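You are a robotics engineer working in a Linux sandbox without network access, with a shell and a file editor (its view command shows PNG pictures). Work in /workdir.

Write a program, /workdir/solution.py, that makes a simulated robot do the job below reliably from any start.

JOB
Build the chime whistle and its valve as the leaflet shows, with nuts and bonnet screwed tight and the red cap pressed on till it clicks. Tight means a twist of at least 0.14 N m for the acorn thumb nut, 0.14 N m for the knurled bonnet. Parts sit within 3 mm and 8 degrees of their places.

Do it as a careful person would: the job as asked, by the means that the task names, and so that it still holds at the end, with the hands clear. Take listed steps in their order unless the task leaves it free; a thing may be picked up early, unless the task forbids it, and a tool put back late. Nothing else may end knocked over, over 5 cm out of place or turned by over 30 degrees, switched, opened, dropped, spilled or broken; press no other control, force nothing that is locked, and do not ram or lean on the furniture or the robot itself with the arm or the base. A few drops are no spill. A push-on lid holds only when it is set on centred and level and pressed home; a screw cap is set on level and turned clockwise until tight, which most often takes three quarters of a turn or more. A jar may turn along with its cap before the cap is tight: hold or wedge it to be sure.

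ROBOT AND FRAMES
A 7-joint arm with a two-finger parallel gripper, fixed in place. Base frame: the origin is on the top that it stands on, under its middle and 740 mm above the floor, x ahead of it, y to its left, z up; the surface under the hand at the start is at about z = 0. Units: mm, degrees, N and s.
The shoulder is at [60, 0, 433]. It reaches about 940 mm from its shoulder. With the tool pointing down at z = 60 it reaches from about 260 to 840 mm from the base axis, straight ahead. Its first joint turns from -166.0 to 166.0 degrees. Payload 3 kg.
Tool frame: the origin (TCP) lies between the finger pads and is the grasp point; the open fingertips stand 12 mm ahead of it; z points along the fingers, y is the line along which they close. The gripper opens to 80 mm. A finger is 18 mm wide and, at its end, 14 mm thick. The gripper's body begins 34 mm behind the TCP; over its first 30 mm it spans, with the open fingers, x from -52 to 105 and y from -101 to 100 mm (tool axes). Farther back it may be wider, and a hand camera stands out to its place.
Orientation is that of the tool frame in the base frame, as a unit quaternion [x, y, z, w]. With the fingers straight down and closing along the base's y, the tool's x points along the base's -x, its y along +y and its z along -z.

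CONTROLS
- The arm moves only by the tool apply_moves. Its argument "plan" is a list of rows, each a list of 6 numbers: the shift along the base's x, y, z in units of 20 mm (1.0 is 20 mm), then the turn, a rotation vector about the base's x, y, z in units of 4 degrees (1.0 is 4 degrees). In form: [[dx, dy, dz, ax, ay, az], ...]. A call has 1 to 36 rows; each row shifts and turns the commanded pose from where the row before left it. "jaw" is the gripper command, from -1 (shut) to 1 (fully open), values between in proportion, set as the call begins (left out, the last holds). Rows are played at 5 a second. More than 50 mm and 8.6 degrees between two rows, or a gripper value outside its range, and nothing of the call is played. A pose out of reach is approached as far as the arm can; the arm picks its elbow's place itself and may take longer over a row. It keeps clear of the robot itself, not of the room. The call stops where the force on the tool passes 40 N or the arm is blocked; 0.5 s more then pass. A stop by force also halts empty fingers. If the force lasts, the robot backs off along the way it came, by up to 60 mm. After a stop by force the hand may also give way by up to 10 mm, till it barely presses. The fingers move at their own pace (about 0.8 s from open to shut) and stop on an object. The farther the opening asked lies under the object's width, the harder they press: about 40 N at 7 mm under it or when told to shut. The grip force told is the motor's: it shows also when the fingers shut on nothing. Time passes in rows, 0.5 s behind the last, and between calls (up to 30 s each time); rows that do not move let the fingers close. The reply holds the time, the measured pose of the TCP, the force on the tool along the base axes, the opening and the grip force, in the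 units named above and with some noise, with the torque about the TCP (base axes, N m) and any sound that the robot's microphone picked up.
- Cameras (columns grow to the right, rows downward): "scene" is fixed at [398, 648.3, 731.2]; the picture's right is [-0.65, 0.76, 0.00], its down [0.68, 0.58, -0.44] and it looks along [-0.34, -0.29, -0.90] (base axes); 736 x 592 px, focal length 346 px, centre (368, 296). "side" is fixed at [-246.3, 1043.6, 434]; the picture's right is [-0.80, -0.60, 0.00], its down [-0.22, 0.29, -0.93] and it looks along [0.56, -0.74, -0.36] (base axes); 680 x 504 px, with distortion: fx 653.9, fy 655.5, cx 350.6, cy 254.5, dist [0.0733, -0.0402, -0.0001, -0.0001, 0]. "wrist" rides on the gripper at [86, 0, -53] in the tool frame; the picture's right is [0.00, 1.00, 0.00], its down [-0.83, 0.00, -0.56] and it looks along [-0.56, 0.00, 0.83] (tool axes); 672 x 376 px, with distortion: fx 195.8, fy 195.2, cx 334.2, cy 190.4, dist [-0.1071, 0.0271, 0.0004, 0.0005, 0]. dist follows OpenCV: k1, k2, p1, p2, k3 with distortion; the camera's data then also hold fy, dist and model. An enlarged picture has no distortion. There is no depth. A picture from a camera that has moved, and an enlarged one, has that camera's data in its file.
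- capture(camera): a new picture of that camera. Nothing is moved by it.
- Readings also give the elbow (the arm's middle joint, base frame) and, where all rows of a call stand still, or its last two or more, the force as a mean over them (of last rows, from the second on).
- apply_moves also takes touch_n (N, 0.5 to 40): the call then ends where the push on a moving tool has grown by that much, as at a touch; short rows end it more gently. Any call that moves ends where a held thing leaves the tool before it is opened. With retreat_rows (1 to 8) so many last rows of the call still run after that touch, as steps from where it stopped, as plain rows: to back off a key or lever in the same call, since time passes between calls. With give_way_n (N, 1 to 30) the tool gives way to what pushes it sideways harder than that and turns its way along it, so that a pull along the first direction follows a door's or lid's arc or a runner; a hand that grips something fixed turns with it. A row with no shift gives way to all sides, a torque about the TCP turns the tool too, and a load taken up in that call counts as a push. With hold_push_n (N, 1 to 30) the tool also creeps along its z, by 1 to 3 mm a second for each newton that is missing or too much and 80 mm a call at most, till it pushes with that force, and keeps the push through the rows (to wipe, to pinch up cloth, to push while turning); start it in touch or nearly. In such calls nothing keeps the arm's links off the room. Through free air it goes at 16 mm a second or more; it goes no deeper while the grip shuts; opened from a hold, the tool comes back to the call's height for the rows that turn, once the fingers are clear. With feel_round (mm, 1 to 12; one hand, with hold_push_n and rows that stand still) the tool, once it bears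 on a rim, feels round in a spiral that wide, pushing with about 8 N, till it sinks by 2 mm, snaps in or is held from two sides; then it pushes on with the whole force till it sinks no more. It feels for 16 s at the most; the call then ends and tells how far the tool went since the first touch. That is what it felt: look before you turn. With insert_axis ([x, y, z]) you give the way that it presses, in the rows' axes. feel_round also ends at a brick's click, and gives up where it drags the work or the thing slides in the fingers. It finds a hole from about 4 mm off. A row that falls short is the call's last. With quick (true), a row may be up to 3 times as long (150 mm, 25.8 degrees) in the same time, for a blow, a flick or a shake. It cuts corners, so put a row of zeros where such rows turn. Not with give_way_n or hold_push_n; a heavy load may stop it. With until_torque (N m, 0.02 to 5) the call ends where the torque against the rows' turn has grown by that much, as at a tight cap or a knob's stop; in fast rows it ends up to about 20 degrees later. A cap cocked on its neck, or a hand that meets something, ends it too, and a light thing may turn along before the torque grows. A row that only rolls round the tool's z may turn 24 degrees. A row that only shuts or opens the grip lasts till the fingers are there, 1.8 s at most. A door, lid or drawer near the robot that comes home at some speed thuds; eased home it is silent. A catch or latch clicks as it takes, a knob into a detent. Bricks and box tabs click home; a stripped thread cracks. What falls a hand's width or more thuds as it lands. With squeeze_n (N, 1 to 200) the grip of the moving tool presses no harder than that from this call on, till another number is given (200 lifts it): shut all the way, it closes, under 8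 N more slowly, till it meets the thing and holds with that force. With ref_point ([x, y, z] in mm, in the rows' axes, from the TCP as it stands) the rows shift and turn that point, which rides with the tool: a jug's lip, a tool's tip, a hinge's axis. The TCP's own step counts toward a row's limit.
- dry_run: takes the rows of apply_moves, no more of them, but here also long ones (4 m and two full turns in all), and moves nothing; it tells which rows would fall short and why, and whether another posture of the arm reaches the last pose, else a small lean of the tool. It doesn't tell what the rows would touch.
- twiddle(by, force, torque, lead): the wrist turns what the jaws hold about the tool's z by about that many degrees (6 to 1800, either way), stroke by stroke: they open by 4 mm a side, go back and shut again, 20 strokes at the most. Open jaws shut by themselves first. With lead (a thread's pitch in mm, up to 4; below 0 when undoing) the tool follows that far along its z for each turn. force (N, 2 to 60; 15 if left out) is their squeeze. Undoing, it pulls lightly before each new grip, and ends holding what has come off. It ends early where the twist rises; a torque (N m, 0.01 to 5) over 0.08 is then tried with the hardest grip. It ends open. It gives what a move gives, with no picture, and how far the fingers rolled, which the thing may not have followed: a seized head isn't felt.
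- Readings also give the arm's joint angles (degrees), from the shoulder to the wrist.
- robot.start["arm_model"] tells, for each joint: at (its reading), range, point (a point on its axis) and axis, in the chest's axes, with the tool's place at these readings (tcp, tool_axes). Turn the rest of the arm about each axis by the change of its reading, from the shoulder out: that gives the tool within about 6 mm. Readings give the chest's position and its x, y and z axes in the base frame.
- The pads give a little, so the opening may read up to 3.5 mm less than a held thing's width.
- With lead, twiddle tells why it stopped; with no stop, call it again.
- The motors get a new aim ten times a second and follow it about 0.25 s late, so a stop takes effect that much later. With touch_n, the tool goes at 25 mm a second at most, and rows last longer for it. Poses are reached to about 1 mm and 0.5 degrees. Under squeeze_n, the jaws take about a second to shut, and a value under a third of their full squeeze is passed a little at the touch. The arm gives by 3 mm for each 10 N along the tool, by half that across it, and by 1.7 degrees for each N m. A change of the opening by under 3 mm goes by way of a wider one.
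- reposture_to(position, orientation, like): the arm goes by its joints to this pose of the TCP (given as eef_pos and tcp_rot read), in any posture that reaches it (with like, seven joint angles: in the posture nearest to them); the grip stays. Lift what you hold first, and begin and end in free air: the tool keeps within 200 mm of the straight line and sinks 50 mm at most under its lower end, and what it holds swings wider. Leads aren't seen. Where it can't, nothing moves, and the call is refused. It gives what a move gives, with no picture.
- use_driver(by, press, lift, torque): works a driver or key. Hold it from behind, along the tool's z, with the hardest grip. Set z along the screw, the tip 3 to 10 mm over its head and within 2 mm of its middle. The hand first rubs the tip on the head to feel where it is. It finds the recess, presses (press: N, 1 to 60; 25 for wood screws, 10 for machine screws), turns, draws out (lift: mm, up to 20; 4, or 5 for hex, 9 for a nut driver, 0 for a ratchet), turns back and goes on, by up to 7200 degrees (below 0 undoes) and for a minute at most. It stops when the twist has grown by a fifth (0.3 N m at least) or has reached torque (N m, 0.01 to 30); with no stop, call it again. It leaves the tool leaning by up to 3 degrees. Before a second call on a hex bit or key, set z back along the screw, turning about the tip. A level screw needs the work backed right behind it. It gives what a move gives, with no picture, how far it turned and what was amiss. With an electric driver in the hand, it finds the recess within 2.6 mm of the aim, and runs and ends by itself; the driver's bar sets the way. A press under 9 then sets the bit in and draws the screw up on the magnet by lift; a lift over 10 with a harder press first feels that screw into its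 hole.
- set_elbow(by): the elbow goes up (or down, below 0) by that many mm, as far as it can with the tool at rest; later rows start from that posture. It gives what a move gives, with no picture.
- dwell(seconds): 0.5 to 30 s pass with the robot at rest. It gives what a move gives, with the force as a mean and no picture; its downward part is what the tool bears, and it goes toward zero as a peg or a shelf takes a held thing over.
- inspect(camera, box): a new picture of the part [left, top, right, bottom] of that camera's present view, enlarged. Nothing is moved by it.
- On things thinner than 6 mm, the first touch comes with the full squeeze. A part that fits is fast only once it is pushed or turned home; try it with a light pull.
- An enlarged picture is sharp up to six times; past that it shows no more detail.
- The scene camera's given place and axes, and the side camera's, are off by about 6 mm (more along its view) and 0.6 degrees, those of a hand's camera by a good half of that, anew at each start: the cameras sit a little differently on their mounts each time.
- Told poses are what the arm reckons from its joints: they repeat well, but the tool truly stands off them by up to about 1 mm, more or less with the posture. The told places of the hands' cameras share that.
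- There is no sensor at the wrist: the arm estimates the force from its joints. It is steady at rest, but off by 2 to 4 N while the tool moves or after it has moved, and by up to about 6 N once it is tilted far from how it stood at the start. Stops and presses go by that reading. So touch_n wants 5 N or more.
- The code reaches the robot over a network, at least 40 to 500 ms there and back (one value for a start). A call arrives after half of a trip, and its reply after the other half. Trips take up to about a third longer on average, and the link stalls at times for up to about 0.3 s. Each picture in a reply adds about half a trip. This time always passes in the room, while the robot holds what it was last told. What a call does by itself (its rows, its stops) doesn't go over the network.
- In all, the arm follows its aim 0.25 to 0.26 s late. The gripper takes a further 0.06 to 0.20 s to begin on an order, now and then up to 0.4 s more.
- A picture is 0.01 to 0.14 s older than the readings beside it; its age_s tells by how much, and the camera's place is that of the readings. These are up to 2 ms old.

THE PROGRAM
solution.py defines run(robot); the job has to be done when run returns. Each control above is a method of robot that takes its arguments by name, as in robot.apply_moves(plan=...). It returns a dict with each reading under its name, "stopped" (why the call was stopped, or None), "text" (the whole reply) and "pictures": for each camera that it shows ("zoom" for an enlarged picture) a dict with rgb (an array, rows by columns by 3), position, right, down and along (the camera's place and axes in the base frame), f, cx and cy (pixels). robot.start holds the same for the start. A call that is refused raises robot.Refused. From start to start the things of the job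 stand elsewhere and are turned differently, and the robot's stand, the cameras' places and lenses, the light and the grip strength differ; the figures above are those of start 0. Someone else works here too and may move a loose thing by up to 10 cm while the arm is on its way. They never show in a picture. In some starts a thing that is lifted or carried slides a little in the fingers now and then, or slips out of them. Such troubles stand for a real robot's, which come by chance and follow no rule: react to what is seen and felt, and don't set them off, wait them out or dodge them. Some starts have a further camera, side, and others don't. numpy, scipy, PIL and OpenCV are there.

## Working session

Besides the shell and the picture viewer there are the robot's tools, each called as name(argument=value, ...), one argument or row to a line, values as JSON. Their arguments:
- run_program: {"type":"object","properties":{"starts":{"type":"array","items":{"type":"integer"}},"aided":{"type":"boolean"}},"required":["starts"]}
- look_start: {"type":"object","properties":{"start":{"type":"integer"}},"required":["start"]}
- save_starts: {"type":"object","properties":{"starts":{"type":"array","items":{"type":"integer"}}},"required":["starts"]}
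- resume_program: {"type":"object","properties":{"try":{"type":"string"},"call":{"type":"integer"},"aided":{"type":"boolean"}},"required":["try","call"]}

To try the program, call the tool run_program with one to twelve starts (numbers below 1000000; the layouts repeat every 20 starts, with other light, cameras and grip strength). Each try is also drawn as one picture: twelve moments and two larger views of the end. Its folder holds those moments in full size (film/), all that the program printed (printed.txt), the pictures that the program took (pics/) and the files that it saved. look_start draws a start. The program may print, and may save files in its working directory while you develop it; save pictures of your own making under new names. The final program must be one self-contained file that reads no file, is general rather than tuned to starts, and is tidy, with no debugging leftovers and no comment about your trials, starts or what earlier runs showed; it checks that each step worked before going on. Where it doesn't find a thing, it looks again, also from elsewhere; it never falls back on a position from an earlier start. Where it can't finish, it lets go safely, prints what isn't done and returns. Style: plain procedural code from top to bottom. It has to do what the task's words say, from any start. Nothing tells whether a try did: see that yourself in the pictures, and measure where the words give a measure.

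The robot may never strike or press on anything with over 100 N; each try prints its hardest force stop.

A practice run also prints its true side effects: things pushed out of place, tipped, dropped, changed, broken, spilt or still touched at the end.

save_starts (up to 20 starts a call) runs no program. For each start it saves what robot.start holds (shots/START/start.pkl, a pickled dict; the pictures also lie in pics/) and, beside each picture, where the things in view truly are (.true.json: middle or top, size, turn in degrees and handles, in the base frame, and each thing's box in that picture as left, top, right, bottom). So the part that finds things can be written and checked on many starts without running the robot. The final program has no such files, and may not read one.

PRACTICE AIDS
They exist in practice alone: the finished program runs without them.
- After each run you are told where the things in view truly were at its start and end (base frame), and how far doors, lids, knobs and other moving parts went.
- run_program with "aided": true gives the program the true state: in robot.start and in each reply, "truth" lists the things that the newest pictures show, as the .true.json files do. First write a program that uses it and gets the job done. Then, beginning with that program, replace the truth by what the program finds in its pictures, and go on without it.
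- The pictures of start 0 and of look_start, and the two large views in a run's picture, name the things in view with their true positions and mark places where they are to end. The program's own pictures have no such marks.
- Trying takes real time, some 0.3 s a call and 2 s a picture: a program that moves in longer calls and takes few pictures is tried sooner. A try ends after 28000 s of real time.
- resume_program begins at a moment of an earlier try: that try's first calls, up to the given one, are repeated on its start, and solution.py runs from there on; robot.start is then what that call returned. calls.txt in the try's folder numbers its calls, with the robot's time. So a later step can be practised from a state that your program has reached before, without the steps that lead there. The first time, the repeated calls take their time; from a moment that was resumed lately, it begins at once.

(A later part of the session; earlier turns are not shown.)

run_program(
  starts=[207,208,209,210,212,214,215,226],
  aided=true,
)

```text
start 207: the program ran to its end; ended at 1530 s after 702 calls; force stops 0; side effects: none; picture: runs/027_start207/film.png
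truly, at the start (base frame, mm): whistle manifold middle [300.0, -330.0, 70.0], turned 180.0 degrees; small steam chamber middle [301.0, -216.0, 11.0], turned 23.0 degrees; small whistle spindle middle [253.0, -235.0, 29.0], turned 15.0 degrees; small whistle bell middle [680.0, -160.0, 33.0], turned -159.0 degrees; middle steam chamber middle [534.0, -204.0, 21.0], turned 112.0 degrees; middle whistle spindle middle [696.0, -510.0, 35.0], turned -21.0 degrees; middle whistle bell middle [416.0, -255.0, 29.0], turned 90.0 degrees; large steam chamber middle [644.0, -341.0, 21.0], turned 110.0 degrees; large whistle spindle middle [600.0, -518.0, 12.0], turned 173.0 degrees; large whistle bell middle [259.0, -118.0, 36.0], turned -73.0 degrees; valve spring middle [-87.0, -502.0, 15.0], turned 29.0 degrees; valve plunger middle [-126.0, -256.0, 22.0], turned 91.0 degrees; acorn thumb nut middle [395.0, -430.0, 13.0], turned 49.0 degrees; acorn thumb nut middle [-38.0, -373.0, 23.0], turned 43.0 degrees; acorn thumb nut middle [100.0, -281.0, 23.0], turned -84.0 degrees; knurled bonnet middle [-5.0, -440.0, 27.0], turned -114.0 degrees
truly, at the end (base frame, mm): whistle manifold middle [300.0, -330.0, 70.0], turned 179.0 degrees; small steam chamber middle [392.0, -331.0, 42.0], turned 14.0 degrees; small whistle spindle middle [392.0, -331.0, 72.0], turned 30.0 degrees; small whistle bell middle [392.0, -331.0, 83.0], turned 164.0 degrees; middle steam chamber middle [336.0, -331.0, 42.0], turned 84.0 degrees; middle whistle spindle middle [336.0, -331.0, 79.0], turned 148.0 degrees; middle whistle bell middle [336.0, -331.0, 90.0], turned 81.0 degrees; large steam chamber middle [274.0, -330.0, 42.0], turned 61.0 degrees; large whistle spindle middle [274.0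, -330.0, 86.0], turned -138.0 degrees; large whistle bell middle [274.0, -330.0, 97.0], turned 131.0 degrees; valve spring middle [208.0, -329.0, 59.0], turned -21.0 degrees; valve plunger middle [208.0, -329.0, 88.0], turned 151.0 degrees; acorn thumb nut middle [274.0, -330.0, 145.0], turned 156.0 degrees; acorn thumb nut middle [336.0, -330.0, 131.0], turned 48.0 degrees; acorn thumb nut middle [392.0, -331.0, 118.0], turned 8.0 degrees; knurled bonnet middle [208.0, -329.0, 73.0], turned 85.0 degrees
[61 125s] small chamber: the nut slipped out of the fingers
[125 283s] large chamber: the large chamber was not gripped
[305 689s] middle bell: the middle bell slipped out of the fingers
[700 1530s] end, real 2281 cpu 292

start 208: the program ran to its end; ended at 2752 s after 1463 calls; force stops 2, the hardest at 40 N; side effects: none; picture: runs/027_start208/film.png
truly, at the start (base frame, mm): whistle manifold middle [283.0, 354.0, 70.0], turned 17.0 degrees; small steam chamber middle [140.0, 558.0, 11.0], turned 109.0 degrees; small whistle spindle middle [198.0, 515.0, 29.0], turned 79.0 degrees; small whistle bell middle [238.0, 507.0, 23.0], turned 177.0 degrees; middle steam chamber middle [151.0, 751.0, 11.0], turned -41.0 degrees; middle whistle spindle middle [275.0, 693.0, 45.0], turned 74.0 degrees; middle whistle bell middle [112.0, 628.0, 29.0], turned -51.0 degrees; large steam chamber middle [500.0, 652.0, 11.0], turned -63.0 degrees; large whistle spindle middle [420.0, 774.0, 52.0], turned -156.0 degrees; large whistle bell middle [414.0, 516.0, 36.0], turned 54.0 degrees; valve spring middle [491.0, 107.0, 6.0], turned 110.0 degrees; valve plunger middle [300.0, 229.0, 22.0], turned -59.0 degrees; acorn thumb nut middle [403.0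, -12.0, 13.0], turned -132.0 degrees; acorn thumb nut middle [224.0, 73.0, 23.0], turned -11.0 degrees; acorn thumb nut middle [285.0, 140.0, 23.0], turned -74.0 degrees; knurled bonnet middle [347.0, -35.0, 13.0], turned 13.0 degrees
truly, at the end (base frame, mm): whistle manifold middle [283.0, 353.0, 70.0], turned 16.0 degrees; small steam chamber middle [194.0, 328.0, 42.0], turned 83.0 degrees; small whistle spindle middle [194.0, 328.0, 72.0], turned 63.0 degrees; small whistle bell middle [195.0, 328.0, 83.0], turned 160.0 degrees; middle steam chamber middle [248.0, 343.0, 42.0], turned -66.0 degrees; middle whistle spindle middle [248.0, 343.0, 79.0], turned 53.0 degrees; middle whistle bell middle [248.0, 343.0, 90.0], turned -83.0 degrees; large steam chamber middle [308.0, 360.0, 42.0], turned -170.0 degrees; large whistle spindle middle [308.0, 361.0, 86.0], turned 14.0 degrees; large whistle bell middle [308.0, 360.0, 97.0], turned 52.0 degrees; valve spring middle [358.0, 495.0, 6.0], turned 178.0 degrees; valve plunger middle [372.0, 378.0, 66.0], turned -56.0 degrees; acorn thumb nut middle [308.0, 360.0, 145.0], turned -80.0 degrees; acorn thumb nut middle [248.0, 343.0, 131.0], turned 65.0 degrees; acorn thumb nut middle [194.0, 328.0, 118.0], turned -3.0 degrees; knurled bonnet middle [372.0, 378.0, 73.0], turned 176.0 degrees
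[423 748s] nut on the large bell: the nut was not gripped
[490 891s] spring: the spring cannot be taken
[546 982s] plunger: the plunger is not on its seat
[703 1316s] red cap: the cap is not on its seat
[777 1457s] red cap: the cap is not in sight
[850 1649s] red cap: the cap is not in sight
[957 1827s] red cap: the cap is not in sight
[1026 1991s] red cap: the cap is not in sight
[1132 2333s] red cap: the cap is not in sight
[1204 2472s] red cap: the cap is not in sight
[1317 2648s] red cap: the cap is not in sight
[1317 2648s] Stopping: dev: too many tries. Not done: red cap.
[1320 2752s] end, real 3855 cpu 680

start 209: the program ran to its end; ended at 1346 s after 641 calls; force stops 1, the hardest at 40 N; side effects: none; picture: runs/027_start209/film.png
truly, at the start (base frame, mm): whistle manifold middle [440.0, -7.0, 70.0], turned 58.0 degrees; small steam chamber middle [599.0, 338.0, 21.0], turned 46.0 degrees; small whistle spindle middle [734.0, 330.0, 9.0], turned 131.0 degrees; small whistle bell middle [637.0, 195.0, 33.0], turned 27.0 degrees; middle steam chamber middle [452.0, 192.0, 11.0], turned 161.0 degrees; middle whistle spindle middle [692.0, 372.0, 35.0], turned -145.0 degrees; middle whistle bell middle [540.0, -60.0, 29.0], turned -16.0 degrees; large steam chamber middle [579.0, 168.0, 21.0], turned 139.0 degrees; large whistle spindle middle [767.0, 185.0, 52.0], turned -118.0 degrees; large whistle bell middle [340.0, 64.0, 36.0], turned -120.0 degrees; valve spring middle [235.0, -92.0, 25.0], turned 163.0 degrees; valve plunger middle [390.0, -295.0, 22.0], turned -172.0 degrees; acorn thumb nut middle [344.0, 134.0, 13.0], turned 129.0 degrees; acorn thumb nut middle [410.0, -339.0, 13.0], turned -92.0 degrees; acorn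 thumb nut middle [64.0, -265.0, 13.0], turned 98.0 degrees; knurled bonnet middle [199.0, -355.0, 17.0], turned -109.0 degrees
truly, at the end (base frame, mm): whistle manifold middle [439.0, -5.0, 70.0], turned 58.0 degrees; small steam chamber middle [389.0, -83.0, 42.0], turned -13.0 degrees; small whistle spindle middle [390.0, -83.0, 72.0], turned 83.0 degrees; small whistle bell middle [389.0, -83.0, 83.0], turned 15.0 degrees; middle steam chamber middle [420.0, -35.0, 42.0], turned 106.0 degrees; middle whistle spindle middle [420.0, -36.0, 79.0], turned -169.0 degrees; middle whistle bell middle [419.0, -36.0, 90.0], turned -19.0 degrees; large steam chamber middle [452.0, 17.0, 42.0], turned 133.0 degrees; large whistle spindle middle [452.0, 17.0, 86.0], turned -150.0 degrees; large whistle bell middle [452.0, 17.0, 97.0], turned -142.0 degrees; valve spring middle [488.0, 72.0, 59.0], turned 55.0 degrees; valve plunger middle [488.0, 72.0, 88.0], turned -31.0 degrees; acorn thumb nut middle [389.0, -83.0, 118.0], turned 160.0 degrees; acorn thumb nut middle [419.0, -36.0, 131.0], turned 36.0 degrees; acorn thumb nut middle [453.0, 17.0, 145.0], turned 168.0 degrees; knurled bonnet middle [488.0, 72.0, 73.0], turned 39.0 degrees
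[97 186s] large chamber: the large chamber has shifted in the fingers
[98 187s] large chamber: the large chamber slipped out of the fingers
[206 383s] large spindle: the large spindle slipped out of the fingers
[640 1346s] end, real 2023 cpu 118

start 210: the program ran to its end; ended at 1196 s after 616 calls; force stops 1, the hardest at 40 N; side effects: none; picture: runs/027_start210/film.png
truly, at the start (base frame, mm): whistle manifold middle [383.0, 56.0, 70.0], turned 139.0 degrees; small steam chamber middle [745.0, 52.0, 11.0], turned -38.0 degrees; small whistle spindle middle [662.0, 341.0, 39.0], turned -75.0 degrees; small whistle bell middle [614.0, 43.0, 33.0], turned 65.0 degrees; middle steam chamber middle [596.0, 378.0, 11.0], turned -98.0 degrees; middle whistle spindle middle [798.0, 132.0, 45.0], turned -147.0 degrees; middle whistle bell middle [697.0, 351.0, 29.0], turned 63.0 degrees; large steam chamber middle [436.0, 134.0, 11.0], turned -48.0 degrees; large whistle spindle middle [644.0, 408.0, 42.0], turned -25.0 degrees; large whistle bell middle [448.0, 274.0, 36.0], turned 100.0 degrees; valve spring middle [232.0, -225.0, 25.0], turned -180.0 degrees; valve plunger middle [295.0, -140.0, 32.0], turned 102.0 degrees; acorn thumb nut middle [113.0, -196.0, 23.0], turned -103.0 degrees; acorn thumb nut middle [174.0, -205.0, 23.0], turned 107.0 degrees; acorn thumb nut middle [203.0, -354.0, 13.0], turned -148.0 degrees; knurled bonnet middle [68.0, -284.0, 17.0], turned 122.0 degrees
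truly, at the end (base frame, mm): whistle manifold middle [382.0, 55.0, 70.0], turned 138.0 degrees; small steam chamber middle [450.0, -6.0, 42.0], turned 32.0 degrees; small whistle spindle middle [451.0, -6.0, 72.0], turned -101.0 degrees; small whistle bell middle [450.0, -6.0, 83.0], turned 57.0 degrees; middle steam chamber middle [409.0, 31.0, 42.0], turned -135.0 degrees; middle whistle spindle middle [409.0, 32.0, 79.0], turned -159.0 degrees; middle whistle bell middle [409.0, 32.0, 90.0], turned 30.0 degrees; large steam chamber middle [363.0, 73.0, 42.0], turned -54.0 degrees; large whistle spindle middle [363.0, 73.0, 86.0], turned -43.0 degrees; large whistle bell middle [363.0, 73.0, 97.0], turned 77.0 degrees; valve spring middle [313.0, 117.0, 59.0], turned -24.0 degrees; valve plunger middle [313.0, 117.0, 88.0], turned -139.0 degrees; acorn thumb nut middle [450.0, -6.0, 118.0], turned 156.0 degrees; acorn thumb nut middle [362.0, 73.0, 145.0], turned 175.0 degrees; acorn thumb nut middle [409.0, 32.0, 131.0], turned -106.0 degrees; knurled bonnet middle [313.0, 117.0, 73.0], turned 28.0 degrees
[616 1196s] end, real 1861 cpu 128

start 212: the program ran to its end; ended at 1106 s after 644 calls; force stops 1, the hardest at 40 N; side effects: none; picture: runs/027_start212/film.png
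truly, at the start (base frame, mm): whistle manifold middle [424.0, 34.0, 70.0], turned 137.0 degrees; small steam chamber middle [779.0, 256.0, 11.0], turned 126.0 degrees; small whistle spindle middle [615.0, 187.0, 39.0], turned -26.0 degrees; small whistle bell middle [740.0, 341.0, 23.0], turned -129.0 degrees; middle steam chamber middle [617.0, 309.0, 21.0], turned 55.0 degrees; middle whistle spindle middle [653.0, 128.0, 45.0], turned -42.0 degrees; middle whistle bell middle [732.0, 218.0, 39.0], turned 148.0 degrees; large steam chamber middle [846.0, 147.0, 11.0], turned 128.0 degrees; large whistle spindle middle [769.0, 20.0, 42.0], turned 59.0 degrees; large whistle bell middle [431.0, 167.0, 36.0], turned -99.0 degrees; valve spring middle [523.0, -93.0, 15.0], turned 117.0 degrees; valve plunger middle [322.0, -313.0, 32.0], turned -44.0 degrees; acorn thumb nut middle [143.0, -285.0, 23.0], turned -137.0 degrees; acorn thumb nut middle [331.0, -392.0, 13.0], turned -30.0 degrees; acorn thumb nut middle [196.0, -376.0, 13.0], turned 1.0 degrees; knurled bonnet middle [374.0, -184.0, 27.0], turned 13.0 degrees
truly, at the end (base frame, mm): whistle manifold middle [423.0, 35.0, 70.0], turned 136.0 degrees; small steam chamber middle [489.0, -29.0, 42.0], turned 132.0 degrees; small whistle spindle middle [489.0, -29.0, 72.0], turned -27.0 degrees; small whistle bell middle [489.0, -29.0, 83.0], turned -161.0 degrees; middle steam chamber middle [449.0, 10.0, 42.0], turned -7.0 degrees; middle whistle spindle middle [449.0, 10.0, 79.0], turned -61.0 degrees; middle whistle bell middle [449.0, 10.0, 90.0], turned 126.0 degrees; large steam chamber middle [404.0, 53.0, 42.0], turned -52.0 degrees; large whistle spindle middle [404.0, 53.0, 86.0], turned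 52.0 degrees; large whistle bell middle [404.0, 53.0, 97.0], turned -114.0 degrees; valve spring middle [357.0, 99.0, 59.0], turned 140.0 degrees; valve plunger middle [356.0, 99.0, 88.0], turned 106.0 degrees; acorn thumb nut middle [489.0, -29.0, 118.0], turned -89.0 degrees; acorn thumb nut middle [449.0, 10.0, 131.0], turned 141.0 degrees; acorn thumb nut middle [404.0, 53.0, 145.0], turned 79.0 degrees; knurled bonnet middle [356.0, 98.0, 73.0], turned 115.0 degrees
[474 784s] spring: the spring is not in sight
[640 1106s] end, real 1865 cpu 109

start 214: the program ran to its end; ended at 1321 s after 669 calls; force stops 0; side effects: none; picture: runs/027_start214/film.png
truly, at the start (base frame, mm): whistle manifold middle [330.0, 300.0, 70.0], turned -90.0 degrees; small steam chamber middle [507.0, 634.0, 11.0], turned 25.0 degrees; small whistle spindle middle [205.0, 767.0, 29.0], turned -157.0 degrees; small whistle bell middle [473.0, 711.0, 23.0], turned -70.0 degrees; middle steam chamber middle [345.0, 736.0, 11.0], turned -49.0 degrees; middle whistle spindle middle [286.0, 510.0, 45.0], turned 166.0 degrees; middle whistle bell middle [513.0, 546.0, 29.0], turned -115.0 degrees; large steam chamber middle [172.0, 394.0, 11.0], turned 110.0 degrees; large whistle spindle middle [411.0, 716.0, 42.0], turned 152.0 degrees; large whistle bell middle [303.0, 701.0, 46.0], turned -16.0 degrees; valve spring middle [435.0, 180.0, 15.0], turned 0.0 degrees; valve plunger middle [366.0, 117.0, 32.0], turned 154.0 degrees; acorn thumb nut middle [403.0, 226.0, 13.0], turned -115.0 degrees; acorn thumb nut middle [470.0, -54.0, 23.0], turned -141.0 degrees; acorn thumb nut middle [385.0, -97.0, 23.0], turned 52.0 degrees; knurled bonnet middle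 [314.0, 29.0, 27.0], turned 91.0 degrees
truly, at the end (base frame, mm): whistle manifold middle [330.0, 300.0, 70.0], turned -90.0 degrees; small steam chamber middle [331.0, 392.0, 42.0], turned -81.0 degrees; small whistle spindle middle [331.0, 392.0, 72.0], turned 57.0 degrees; small whistle bell middle [331.0, 392.0, 83.0], turned -77.0 degrees; middle steam chamber middle [330.0, 336.0, 42.0], turned -81.0 degrees; middle whistle spindle middle [330.0, 336.0, 79.0], turned 154.0 degrees; middle whistle bell middle [330.0, 336.0, 90.0], turned -172.0 degrees; large steam chamber middle [329.0, 274.0, 42.0], turned 75.0 degrees; large whistle spindle middle [329.0, 274.0, 86.0], turned 127.0 degrees; large whistle bell middle [329.0, 274.0, 97.0], turned -48.0 degrees; valve spring middle [329.0, 208.0, 59.0], turned 74.0 degrees; valve plunger middle [329.0, 208.0, 88.0], turned -158.0 degrees; acorn thumb nut middle [330.0, 392.0, 118.0], turned -54.0 degrees; acorn thumb nut middle [330.0, 336.0, 131.0], turned -116.0 degrees; acorn thumb nut middle [330.0, 274.0, 145.0], turned 106.0 degrees; knurled bonnet middle [329.0, 208.0, 73.0], turned 48.0 degrees
[99 182s] middle chamber: the middle chamber slipped out of the fingers
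[554 1034s] bonnet: the bonnet is not where it was
[669 1321s] end, real 2087 cpu 143

start 215: the program ran to its end; ended at 1418 s after 694 calls; force stops 0; side effects: none; picture: runs/027_start215/film.png
truly, at the start (base frame, mm): whistle manifold middle [419.0, 1.0, 70.0], turned 45.0 degrees; small steam chamber middle [491.0, 236.0, 21.0], turned 140.0 degrees; small whistle spindle middle [633.0, 156.0, 39.0], turned -17.0 degrees; small whistle bell middle [494.0, 266.0, 33.0], turned 73.0 degrees; middle steam chamber middle [383.0, 141.0, 11.0], turned 27.0 degrees; middle whistle spindle middle [437.0, 186.0, 35.0], turned 119.0 degrees; middle whistle bell middle [794.0, 268.0, 29.0], turned 10.0 degrees; large steam chamber middle [592.0, 21.0, 11.0], turned 133.0 degrees; large whistle spindle middle [754.0, 200.0, 52.0], turned 97.0 degrees; large whistle bell middle [262.0, 103.0, 36.0], turned 13.0 degrees; valve spring middle [213.0, -141.0, 25.0], turned 77.0 degrees; valve plunger middle [204.0, -201.0, 32.0], turned 1.0 degrees; acorn thumb nut middle [148.0, -300.0, 23.0], turned -28.0 degrees; acorn thumb nut middle [245.0, -11.0, 13.0], turned 78.0 degrees; acorn thumb nut middle [233.0, -318.0, 23.0], turned -143.0 degrees; knurled bonnet middle [300.0, -264.0, 27.0], turned 46.0 degrees
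truly, at the end (base frame, mm): whistle manifold middle [420.0, 3.0, 70.0], turned 44.0 degrees; small steam chamber middle [354.0, -61.0, 42.0], turned 102.0 degrees; small whistle spindle middle [354.0, -61.0, 72.0], turned -26.0 degrees; small whistle bell middle [354.0, -61.0, 83.0], turned -104.0 degrees; middle steam chamber middle [394.0, -22.0, 42.0], turned -33.0 degrees; middle whistle spindle middle [394.0, -21.0, 79.0], turned -4.0 degrees; middle whistle bell middle [394.0, -21.0, 90.0], turned 177.0 degrees; large steam chamber middle [439.0, 21.0, 42.0], turned 134.0 degrees; large whistle spindle middle [439.0, 21.0, 86.0], turned 90.0 degrees; large whistle bell middle [439.0, 22.0, 97.0], turned -57.0 degrees; valve spring middle [486.0, 67.0, 59.0], turned 116.0 degrees; valve plunger middle [486.0, 67.0, 88.0], turned 64.0 degrees; acorn thumb nut middle [439.0, 21.0, 145.0], turned 43.0 degrees; acorn thumb nut middle [354.0, -61.0, 118.0], turned 28.0 degrees; acorn thumb nut middle [394.0, -22.0, 131.0], turned -104.0 degrees; knurled bonnet middle [486.0, 67.0, 73.0], turned 133.0 degrees
[160 260s] middle spindle: the middle spindle slipped out of the fingers
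[689 1418s] end, real 2295 cpu 143

start 226: the program ran to its end; ended at 62 s after 37 calls; force stops 0; side effects: none; picture: runs/027_start226/film.png
truly, at the start (base frame, mm): whistle manifold middle [370.0, 204.0, 70.0], turned -82.0 degrees; small steam chamber middle [219.0, 230.0, 11.0], turned 95.0 degrees; small whistle spindle middle [214.0, 410.0, 39.0], turned 12.0 degrees; small whistle bell middle [301.0, 595.0, 33.0], turned -78.0 degrees; middle steam chamber middle [146.0, 349.0, 11.0], turned 116.0 degrees; middle whistle spindle middle [530.0, 441.0, 35.0], turned -175.0 degrees; middle whistle bell middle [386.0, 382.0, 39.0], turned 138.0 degrees; large steam chamber middle [225.0, 612.0, 21.0], turned -35.0 degrees; large whistle spindle middle [318.0, 661.0, 42.0], turned -165.0 degrees; large whistle bell middle [517.0, 481.0, 19.0], turned -113.0 degrees; valve spring middle [153.0, 102.0, 15.0], turned 64.0 degrees; acorn thumb nut middle [388.0, -239.0, 13.0], turned 0.0 degrees; acorn thumb nut middle [279.0, 36.0, 13.0], turned 54.0 degrees; acorn thumb nut middle [371.0, -132.0, 23.0], turned 159.0 degrees; knurled bonnet middle [447.0, -111.0, 27.0], turned 174.0 degrees; red valve cap middle [246.0, -253.0, 8.0], turned -75.0 degrees
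truly, at the end (base frame, mm): whistle manifold middle [370.0, 204.0, 70.0], turned -82.0 degrees; small steam chamber middle [219.0, 230.0, 11.0], turned 95.0 degrees; small whistle spindle middle [214.0, 410.0, 39.0], turned 12.0 degrees; small whistle bell middle [301.0, 595.0, 33.0], turned -78.0 degrees; middle steam chamber middle [146.0, 349.0, 11.0], turned 116.0 degrees; middle whistle spindle middle [530.0, 441.0, 35.0], turned -175.0 degrees; middle whistle bell middle [386.0, 382.0, 39.0], turned 138.0 degrees; large steam chamber middle [225.0, 612.0, 21.0], turned -35.0 degrees; large whistle spindle middle [318.0, 661.0, 42.0], turned -165.0 degrees; large whistle bell middle [517.0, 481.0, 19.0], turned -113.0 degrees; valve spring middle [153.0, 102.0, 15.0], turned 64.0 degrees; acorn thumb nut middle [388.0, -239.0, 13.0], turned 0.0 degrees; acorn thumb nut middle [279.0, 36.0, 13.0], turned 54.0 degrees; acorn thumb nut middle [371.0, -132.0, 23.0], turned 159.0 degrees; knurled bonnet middle [447.0, -111.0, 27.0], turned 174.0 degrees; red valve cap middle [246.0, -253.0, 8.0], turned -75.0 degrees
[31 58s] Stopping: the arm was stopped (stopped in row 7: the arm was blocked (arm near the robot's body); the commanded pose is now the measured one). Not done: small chamber, middle chamber, large chamber, small spindle, middle spindle, large spindle, small bell, middle bell, large bell, nut on the small bell, nut on the middle bell, nut on the large bell, spring, plunger, bonnet, red cap.
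[34 62s] end, real 118 cpu 20
```

```bash
cd /workdir; ls; ls -d */027* 2>/dev/null; ls tries 2>/dev/null | tail -12; wc -l src/*.py
```

```text
__pycache__
build.sh
core.py
cores
dev
mk.sh
mont.py
pics
runs
shots
solution.py
src
src_old1
src_old2
start0
runs/027_start207
runs/027_start208
runs/027_start209
runs/027_start210
runs/027_start212
runs/027_start214
runs/027_start215
runs/027_start226
    11 src/00_head.py
    60 src/10_shapes.py
    47 src/12_fixtures.py
    23 src/15_hand.py
   105 src/20_geom.py
   219 src/30_camera.py
    30 src/32_colour.py
    37 src/35_models.py
    80 src/40_arm.py
   102 src/42_room.py
   117 src/45_furniture.py
   228 src/47_parts.py
   196 src/50_motion.py
   163 src/55_survey.py
   259 src/60_plan.py
   204 src/65_take.py
   116 src/70_fit.py
   107 src/80_screw.py
    82 src/90_run.py
  2186 total
```

```bash
cd /workdir; cat src/00_head.py src/10_shapes.py src/12_fixtures.py src/15_hand.py src/40_arm.py src/42_room.py
```

```text
"""Builds the chime whistle and its valve in the order that the leaflet shows."""

from functools import lru_cache, reduce

import cv2
import numpy as np
from scipy.spatial.distance import cdist
from scipy.spatial.transform import Rotation

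UP = np.array([0.0, 0.0, 1.0])
CIRCLE = np.column_stack([np.cos(np.arange(20) * np.pi / 10), np.sin(np.arange(20) * np.pi / 10)])
# ---------------------------------------------------------------- the kit

def turned(profile, pieces, colour, filled=0.9, crisp=1.0, sway=0.7, ribbed=0.0, **more):
    """A lathe-turned part. The profile runs (radius, height) from the foot up the outside and back
    down the inside; pieces are the height ranges in which the outside is convex."""
    profile = np.array(profile, float)
    along = np.roll(profile, -1, 0) - profile
    normal = np.column_stack([along[:, 1], -along[:, 0]]) / np.linalg.norm(along, axis=1)[:, None]
    radius, height = profile.max(0)
    solid = np.zeros((int(height * 10) + 3, int(radius * 10) + 3), np.uint8)
    cv2.fillPoly(solid, [np.rint(profile * 10 + [0, 1]).astype(np.int32)], 1)
    solid = cv2.erode(solid, np.ones((3, 3), np.uint8))
    outside = profile[:np.flatnonzero(profile[:, 1] == height)[0] + 1]
    rings = []
    for low, high, widest in pieces:
        ring = outside[(outside[:, 1] >= low) & (outside[:, 1] <= high) & (outside[:, 0] <= widest)]
        rings.append(np.vstack([np.column_stack([r * CIRCLE, np.full(len(CIRCLE), h)]) for r, h in ring]))
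    sharp = (normal * np.roll(normal, 1, 0)).sum(1) < 0.8
    skin = [a + (b - a) * share for a, b in zip(outside, outside[1:])
            for share in np.linspace(0, 1, int(np.linalg.norm(b - a) / 6) + 1, endpoint=False)] + [outside[-1]]
    skin = np.array([(r * x, r * y, h) for r, h in skin for x, y in CIRCLE[::1 if r > 7 else 2]])
    return dict(profile=profile, normal=normal, sharp=sharp & (profile[:, 0] > 0.5), solid=solid, rings=rings, skin=skin,
                radius=radius, height=height, colour=colour, filled=filled, crisp=crisp, sway=sway, ribbed=ribbed, **more)


def chamber(r):
    profile = [(3.5, 0), (8, 0), (8, 2), (4 + 0.52 * r, 6.6), (r, 11.5), (r, 21), (r - 2, 21), (r - 2, 12), (3.5, 12)]
    return turned(profile, [(0, 21, r)], 'brass', kind='chamber', grips=[(h, 2 * r) for h in (16.5, 13, 9)],
                  rest=93 - np.degrees(np.arctan2(r - 8, 11.5)), sway=6)


def spindle(r, h):
    profile = [(3.5, 0), (6.5, 0), (6.5, 6.5), (r, 6.5), (r, 9.5), (6.5, 9.5), (6.5, h), (3.5, h)]
    return turned(profile, [(0, h, 6.5), (6.5, 9.5, r)], 'brass', kind='spindle', grips=[(h - 12, 13), (h - 24, 13)],
                  rest=90 + np.degrees(np.arctan2(r - 6.5, h - 9.5)))


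def bell(r, h):
    profile = [(r - 1.5, 0), (r, 0), (r, h - 7.5), (r + 0.4, h - 6.5), (r - 0.2, h - 5.5), (r - 0.3, h - 3), (r - 1.3, h - 1.2),
               (r - 3, h - 0.3), (r - 5, h), (3.5, h), (3.5, h - 3), (r - 1.5, h - 3)]
    return turned(profile, [(0, h, r + 1)], 'brass', kind='bell', grips=[(z, 2 * r) for z in (h - 15, h - 24, 14)], rest=90)


SHAPES = {
    'small chamber': chamber(13), 'middle chamber': chamber(16), 'large chamber': chamber(19),
    'small spindle': spindle(10.5, 57), 'middle spindle': spindle(13.5, 70), 'large spindle': spindle(16.5, 84),
    'small bell': bell(13, 45), 'middle bell': bell(16, 58), 'large bell': bell(19, 72),
    'nut': turned([(3.3, 0), (10.1, 0), (10.1, 10), (9, 11), (5.5, 11), (3.6, 13), (5.2, 14.8), (6, 17), (5.6, 19.5),
                   (3.8, 22.3), (0.6, 25), (0, 25), (0, 10), (3.3, 10)],
                  [(0, 11, 11), (13, 25, 7)], 'brass', kind='nut', grips=[(6, 20.2), (8, 20.2), (10.3, 20.2)], rest=117, sway=3,
                  top_grip=(18, 12)),
    'spring': turned([(4.6, 0), (5.65, 0), (5.65, 29.5), (4.6, 29.5)], [(0, 30, 6)], 'steel', 0.7, kind='spring', grips=[(24, 11.5)], rest=90,
                     ribbed=0.25),
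    'plunger': turned([(0, 0), (2, 0), (3.7, 1.7), (3.7, 8.8), (6.4, 8.8), (6.4, 16.3), (5.2, 17.5), (3, 17.5), (3, 43), (2, 44), (0, 44)],
                      [(0, 8.8, 4), (8.8, 17.5, 7), (17.5, 44, 3)], 'steel', 0.35, 0.8, kind='plunger', grips=[(33, 6), (13, 12.6)], rest=97, ribbed=-0.3),
    'bonnet': turned([(9.2, 0), (13, 0), (13, 30), (10.5, 33), (3.5, 33), (3.5, 24), (9.2, 24)],
                     [(0, 33, 13)], 'brass', kind='bonnet', grips=[(25, 26), (29, 26), (12, 26)], rest=90),
    'cap': turned([(3, 0), (11, 0), (11, 11), (10, 13), (7, 14.5), (0.1, 15), (0, 15), (0, 9), (3, 9)],
                  [(0, 15, 11)], 'red', kind='cap', grips=[(7, 22), (10, 22), (4, 22)], rest=90, sway=6),
}
SIZES = ('small', 'middle', 'large')
STUDS = {'small': (-92.0, 0, 113.0), 'middle': (-36.0, 0, 126.4), 'large': (26.0, 0, 140.0)}
VALVE = np.array([92.0, 0, 64.0])
PLATE = np.array([(-124.5, -44.6, 0), (124.5, 44.6, 11.7)])
BAR = np.array([(-111.8, -13.2, 11.7), (109.3, 13.2, 31.8)])
FITTINGS = [(turned([(0, 0), (3, 0), (3, z - 34), (1.6, z - 32), (0, z - 32)], [(0, z, 3)], 'steel'), np.array([x, 0, 32.0]))
            for x, _, z in STUDS.values()]
FITTINGS.append((turned([(0, 0), (12, 0), (12, 24.5), (9, 24.5), (9, 31), (8, 32), (6.7, 32), (6.7, 12), (0, 12)],
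                        [(0, 24.5, 12), (24.5, 32, 9)], 'copper'), VALVE - 32 * UP))
STAND = np.array([(-220, -135, 55), (155, 225, 102)], float)
BOARD = np.array([(-150, -110, 0), (150, 110, 10)], float)
PEGS = np.array([(x, y) for x in (-100, 100) for y in (-72, 0, 72)] + [(0, -55), (0, 55)], float)
LEAFLET = np.array([(0, -212.5, 2), (0, 212.5, 307)], float)
LEAFLET_LEAN = 30.0
EASEL = np.array([[(0, -214, -20), (195, 214, 5)], [(110, -155, 0), (225, 155, 200)]], float)  # its foot and its strut
WALL = 226.0
MAP_STEP = 5.0
MAP = np.dstack(np.meshgrid(np.arange(-500, 1000, MAP_STEP), np.arange(-950, 950, MAP_STEP)))


def step(title, name, onto, bare, entry, inside, home, drop=0.0, push=12, **more):
    """A step of the leaflet. The part goes onto something of which the top bare mm can be seen. Entry,
    inside and home are heights of its foot: as it meets that, as it is surely on, and as it sits.
    It is pushed on with up to push N and may be let go up to drop mm short of home."""
    over = onto[1] + onto[0]['height'] * UP
    return dict(title=title, name=name, onto=onto, over=over, bare=bare, entry=entry, inside=inside, home=home, drop=drop, push=push, **more)


def leaflet_steps():
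    studs = [(size, stud, STUDS[size][2]) for size, stud in zip(SIZES, FITTINGS)]
    steps = [step(f'{size} chamber', f'{size} chamber', stud, 20, tip, tip - 8, 31.8, 66) for size, stud, tip in studs]
    steps += [step(f'{size} spindle', f'{size} spindle', stud, 20, tip, tip - 8, 44.2, 20) for size, stud, tip in studs]
    for size, stud, tip in studs:
        entry = tip + 3 - SHAPES[f'{size} bell']['height']
        steps.append(step(f'{size} bell', f'{size} bell', stud, 10, entry, entry - 5, 61.0, 2))
    for size, stud, tip in studs:
        tight = 61.0 + SHAPES[f'{size} bell']['height']
        steps.append(step(f'nut on the {size} bell', 'nut', stud, 6, tip, tip + 2, tip - 1.5, tight=tight, grip=(15,)))
    spring, plunger = SHAPES['spring'], SHAPES['plunger']
    return steps + [
        step('spring', 'spring', FITTINGS[3], 8, 64, 59, 44, 10),
        step('plunger', 'plunger', (spring, VALVE - 20.6 * UP), 6, 74, 70, 65.5),
        step('bonnet', 'bonnet', (plunger, VALVE + 2 * UP), 18, 86, 62.7, 60.3, tight=56.5, grip=(27, 30, 33, 35, 37)),
        step('red cap', 'cap', (plunger, VALVE + 2 * UP), 14, 110, 105, 101.5, push=18)]


STEPS = leaflet_steps()
EDGE_CONTRAST = 0.012
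HOVER = 65.0
FINE_SPANS = (1.5, 1, 0.7, 0.5, 0.3, 0.25)
FEELERS = np.array([(0, 0, 0), (1.6, 0, 0), (-1.6, 0, 0), (0, 1.3, 0), (0, -1.3, 0), (3.2, 0, 0), (-3.2, 0, 0),
                    (2, 1.5, 0), (-2, -1.5, 0), (2, -1.5, 0), (-2, 1.5, 0)])  # where to feel for a hole: along and across the view
WIDE_SPANS = (5, 3.5, 2.5, 1.7, 1.2, 0.8, 0.5, 0.4)
SQUEEZE = {'nut': 34, 'bonnet': 28}
PITCH, TIGHT = 1.0, 0.14
COLOURS = {'brass': (7, 61), 'red': (7, 33), 'steel': (3, 23)}  # the least and the greatest width of a part's patch
TILE = (174, 35, 494, 215)
SURE, DOUBTFUL = 0.55, 0.25


def hand_boxes(opening):
    """The hand as boxes in the tool frame: fingers first, then body, camera and wrist."""
    gap = opening / 2
    boxes = []
    for x, inner, outer, back, front in ((9, 0, 14, -10, 12), (10, 7, 21, -22, -10), (10.5, 12, 26.5, -34, -22)):
        boxes += [((-x, gap + inner, back), (x, gap + outer, front)), ((-x, -gap - outer, back), (x, -gap - inner, front))]
    boxes += [((-21, -102, -70), (21, 102, -34)), ((-32, -104, -128), (32, 104, -62)), ((-53, -18, -88), (-20, 18, -41)),
              ((72, -15, -90), (113, 15, -46)), ((30, -7, -102), (80, 7, -66)), ((-46, -46, -260), (46, 46, -104)),
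              ((-72, -90, -150), (72, 0, -104))]
    return np.array(boxes, float)
# ---------------------------------------------------------------- the arm and the room around it

SHOULDER = np.array([60.0, 0.0, 433.0])
LIMITS = np.array([[-161, 161], [-97, 97], [-161, 161], [8, 171.5], [-161, 161], [-30, 177], [-205, 115]], float)
SENSES = np.array([1, 1, 1, -1, 1, -1, 1])
LINKS = np.array([(0, 0, 0), (0, 0, -90), (0, 316, 90), (82.5, 0, 90), (-82.5, 384, -90), (0, 0, 90), (88, 0, 90)])
FLANGE = 207.0
TUCKED = np.array([0, -25, 0, 145, 0, 60, 0.0])
SWIVELS = 90 * np.linspace(-1, 1, 91) * np.abs(np.linspace(-1, 1, 91)) ** 1.2
ARM_BALLS = np.array([(2, 0, 0, -70, 65), (2, 82, 40, 0, 65), (3, 0, 0, 40, 65), (4, 0, 0, -240, 62), (4, 0, 35, -165, 55),
                      (4, 0, 80, -85, 42), (4, 0, 70, 0, 62), (5, 0, 0, 0, 58), (5, 88, 35, 0, 56), (5, 88, -25, 0, 52)])



def forward(joints):
    """Origins and axes of the seven links and of the tool, for rows of joint readings."""
    turns = turn(0, LINKS[:, 2]) @ turn(2, np.asarray(joints, float) * SENSES + [0, 0, 0, 0, 0, 180, 180])
    p, R, points, frames = SHOULDER, np.eye(3), [], []
    for k, (a, d, _) in enumerate(LINKS):
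        p, R = p + a * R[..., 0], R @ turns[..., k, :, :]
        p = p + d * R[..., 2]
        points.append(p)
        frames.append(R)
    return np.stack(points + [p + FLANGE * R[..., 2]], -2), np.stack(frames + [R], -3)


def track(posture, p, R):
    """The postures that the arm passes on a straight move to a tool pose; None if a joint would meet its stop."""
    origins, frames = forward(posture)
    start, start_R = origins[-1], frames[-1]
    low, high = np.minimum(LIMITS[:, 0], posture) - 0.8, np.maximum(LIMITS[:, 1], posture) + 0.8
    twist, postures = spin_of(R @ start_R.T), []
    count = int(max(np.linalg.norm(p - start) / 11, np.linalg.norm(twist) / 4)) + 1
    for share in np.minimum(np.arange(1, count + 2) / count, 1):
        axes = frames[:7, :, 2] * SENSES[:, None]
        jacobian = np.vstack([np.cross(axes, origins[-1] - origins[:7]).T, 300 * axes.T])
        error = np.append(start + share * (p - start) - origins[-1], 300 * np.radians(spin_of(spin(share * twist) @ start_R @ frames[-1].T)))
        change = np.degrees(jacobian.T @ np.linalg.solve(jacobian @ jacobian.T + np.eye(6), error))
        posture = posture + change
        if np.abs(change).max() > 13 or np.any((posture < low) | (posture > high)):
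            return None
        origins, frames = forward(posture)
        postures.append(posture)
    return np.array(postures)


def within_reach(p, R):
    """Whether the arm is long enough for a tool pose."""
    x, y, z = (p - SHOULDER) @ R
    return np.hypot(np.hypot(x, y) - 88, z - FLANGE) < np.hypot(316, 82.5) + np.hypot(384, 82.5) - 0.5


def inverse(p, R):
    """The postures that reach a tool pose, for a range of angles of the last joint."""
    last = (np.append(SWIVELS, SWIVELS + 180) - heading(R.T @ (p - SHOULDER)) + 225) % 360 - 225
    R6 = R @ turn(2, -(last + 180)) @ turn(0, -90)
    wrist = p - FLANGE * R[:, 2] - 88 * R6[..., 0]
    back = np.einsum('nji,nj->ni', R6, SHOULDER - wrist)
    upper, lower = np.hypot(316, 82.5), np.hypot(384, 82.5)
    with np.errstate(invalid='ignore'):
        inner = np.arccos((upper ** 2 + lower ** 2 - (back ** 2).sum(1)) / (2 * upper * lower))
        q4 = inner - np.arctan2(82.5, 316) - np.arctan2(82.5, 384) - np.pi
        across = 82.5 - 82.5 * np.cos(q4) - 316 * np.sin(q4)
        along = -384 + 82.5 * np.sin(q4) - 316 * np.cos(q4)
        spread = np.arccos(along / np.hypot(back[:, 0], back[:, 1]))
    found = []
    for side in (1, -1):
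        q6 = np.arctan2(back[:, 0], back[:, 1]) + side * spread
        R5 = R6 @ turn(2, -np.degrees(q6)) @ turn(0, -90)
        local = np.einsum('nji,nj->ni', R5, SHOULDER - wrist)
        q5 = np.arctan2(-local[:, 1] * np.sign(across), local[:, 0] * np.sign(across))
        R3 = R5 @ turn(2, -np.degrees(q5)) @ turn(0, 90) @ turn(2, -np.degrees(q4)) @ turn(0, -90)
        for flip in (1, -1):
            q1 = np.arctan2(flip * R3[:, 1, 2], flip * R3[:, 0, 2])
            q2 = flip * np.arccos(np.clip(R3[:, 2, 2], -1, 1))
            q3 = np.arctan2(flip * R3[:, 2, 1], -flip * R3[:, 2, 0])
            q = np.degrees(np.stack([q1, q2, q3, -q4, q5, np.pi - q6], 1))
            found.append(np.column_stack([(q + 180) % 360 - 180, last]))
    found = np.vstack(found)
    return found[np.all((found > LIMITS[:, 0]) & (found < LIMITS[:, 1]), 1)]
def surface(part):
    """Points on the outside of a part, in the frame that its foot and axis are given in."""
    return part['foot'] + SHAPES[part['name']]['skin'] @ frame_about(part['axis']).T


def middle(part):
    return part['foot'] + part['axis'] * SHAPES[part['name']]['height'] / 2


def room_of(cell, without=None, pegs=True):
    """What the robot must keep off: big things as blocks, small things as points."""
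    blocks = [(np.zeros(3), np.eye(3), np.array([(-3000, -3000, -500), (3000, 3000, 0.3)])), (np.zeros(3), np.eye(3), STAND)]
    points = [np.zeros((0, 3))] + [surface(part) for part in cell['loose'] if part is not without]
    if cell['wall'] is not None:
        blocks.append((placed(cell['wall'], np.zeros(3)), turn(2, cell['wall'][2]), np.array([(-12, -3000, 0), (3000, 3000, 3000)])))
    if cell['leaflet'] is not None:
        origin, R = placed(cell['leaflet'], np.zeros(3)), turn(2, cell['leaflet'][2])
        blocks.append((origin, R @ turn(1, LEAFLET_LEAN), LEAFLET + [(-6, -5, 0), (18, 5, 8)]))
        blocks += [(origin, R, box) for box in EASEL]
    for board in cell['boards']:
        blocks.append((placed(board, np.zeros(3)), turn(2, board[2]), BOARD))
        points += [placed(board, [(x + dx, y + dy, z) for x, y in PEGS for dx, dy in 4 * CIRCLE[::5] for z in (16, 23, 30)])] * pegs
    if cell['manifold'] is not None:
        pose = cell['manifold']
        blocks += [(placed(pose, np.zeros(3)), turn(2, pose[2]), box) for box in (PLATE, BAR + [(0, 0, 0), (17, 0, 0)])]
        points += [placed(pose, foot + shape['skin']) for shape, foot in FITTINGS]
        points += [placed(pose, surface(part)) for part in cell['built']]
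    return [np.array(column, float) for column in zip(*blocks)], np.vstack(points)


def block_distance(room, points):
    origins, frames, boxes = room[0]
    return box_distance((points - origins[:, None]) @ frames, boxes[:, :1], boxes[:, 1:]).min(0)


@lru_cache(maxsize=None)
def hand_model(opening):
    """The hand's boxes, with a margin on all but the fingers, and points along their edges."""
    boxes = hand_boxes(opening)
    boxes[6:] += [[-1.5], [1.5]]
    points = [box_edges(low, high, step=6 if k < 6 else 22)[0] for k, (low, high) in enumerate(boxes)]
    return boxes, np.vstack(points + [corners(low, high) for low, high in boxes])


def hand_clearance(room, p, R, opening):
    """How far the hand stays from the room and from the robot's own column, up to 25 mm."""
    boxes, skin = hand_model(int(np.ceil(opening)))
    skin = p + skin @ R.T
    origins, frames, blocks = room[0]
    close = box_distance(((p - 120 * R[:, 2] - origins)[:, None] @ frames)[:, 0], blocks[:, 0], blocks[:, 1]) < 185
    gaps = [block_distance([(origins[close], frames[close], blocks[close])], skin).min()] if close.any() else []
    gaps.append(np.maximum(np.hypot(skin[:, 0] - SHOULDER[0], skin[:, 1]) - 85, skin[:, 2] - 520).min())
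    near = room[1] @ R - p @ R
    near = near[(near[:, 2] < 35) & (near[:, 0] > -80) & (near[:, 0] < 135) & (np.abs(near[:, 1]) < 125)]
    return min(*gaps, box_distance(near, boxes[:, :1], boxes[:, 1:]).min(initial=25))


def arm_clearance(room, postures):
    """How far the arm above the hand stays from the room, for rows of joint readings."""
    origins, frames = forward(postures)
    link = ARM_BALLS[:, 0]
    balls = origins[:, link] + np.einsum('nbij,bj->nbi', frames[:, link], ARM_BALLS[:, 1:4])
    gap = block_distance(room, balls.reshape(-1, 3)).reshape(balls.shape[:2])
    gap[:, 6:] = np.minimum(gap, np.maximum(np.linalg.norm((balls - SHOULDER)[..., :2], axis=2) - 85, balls[..., 2] - 520))[:, 6:]
    low = balls[..., 2] < 260
    if low.any() and len(room[1]):
        gap[low] = np.minimum(gap[low], np.linalg.norm(balls[low][:, None] - room[1][::7], axis=2).min(1))
    return (gap - ARM_BALLS[:, 4]).min(1) - 8


def strain(postures):
    """How awkward postures are: twisted, near a joint's stop or nearly stretched out."""
    slack = np.minimum(postures - LIMITS[:, 0], LIMITS[:, 1] - postures)
    return (np.abs(postures[:, 2]) / 40 + np.abs(postures[:, 4]) / 70 + ((np.maximum(8 - slack, 0) / 5.5) ** 2).sum(1)
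            + (np.maximum(48 - postures[:, 3], 0) / 7) ** 2 + np.maximum(np.abs(postures[:, 0]) - 115, 0) / 10)


def posture_after(room, posture, p, R):
    """The posture that a straight move ends in; None if the arm cannot make it or does not stay clear."""
    postures = track(posture, p, R)
    return None if postures is None or arm_clearance(room, postures[::-4]).min() < 0 else postures[-1]


def posture_for(room, p, R, near, weight=0.002, onward=()):
    """The easiest posture that keeps the arm clear, and its cost; or None. With places onward, the tool
    must be able to go on to them in straight moves, and the posture given is that at the last of them."""
    postures = inverse(p, R)
    if len(postures) == 0 or len(onward) and len(inverse(onward[-1], R)) == 0:
        return None
    cost = strain(postures) + weight * np.abs(postures - near).sum(1)
    for _ in range(7):
        first, least = postures[cost.argmin()], cost.min()
        posture = first if arm_clearance(room, first[None])[0] > 0 else None
        for place in onward:
            posture = posture if posture is None else posture_after(room, posture, place, R)
        if posture is not None:
            return posture, least + max(0, np.diff(strain(np.array([first, posture])))[0]) / 2
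        other = np.abs(postures - first).max(1) > 18
        postures, cost = postures[other], cost[other]
        if len(cost) == 0:
            break
    return None
```

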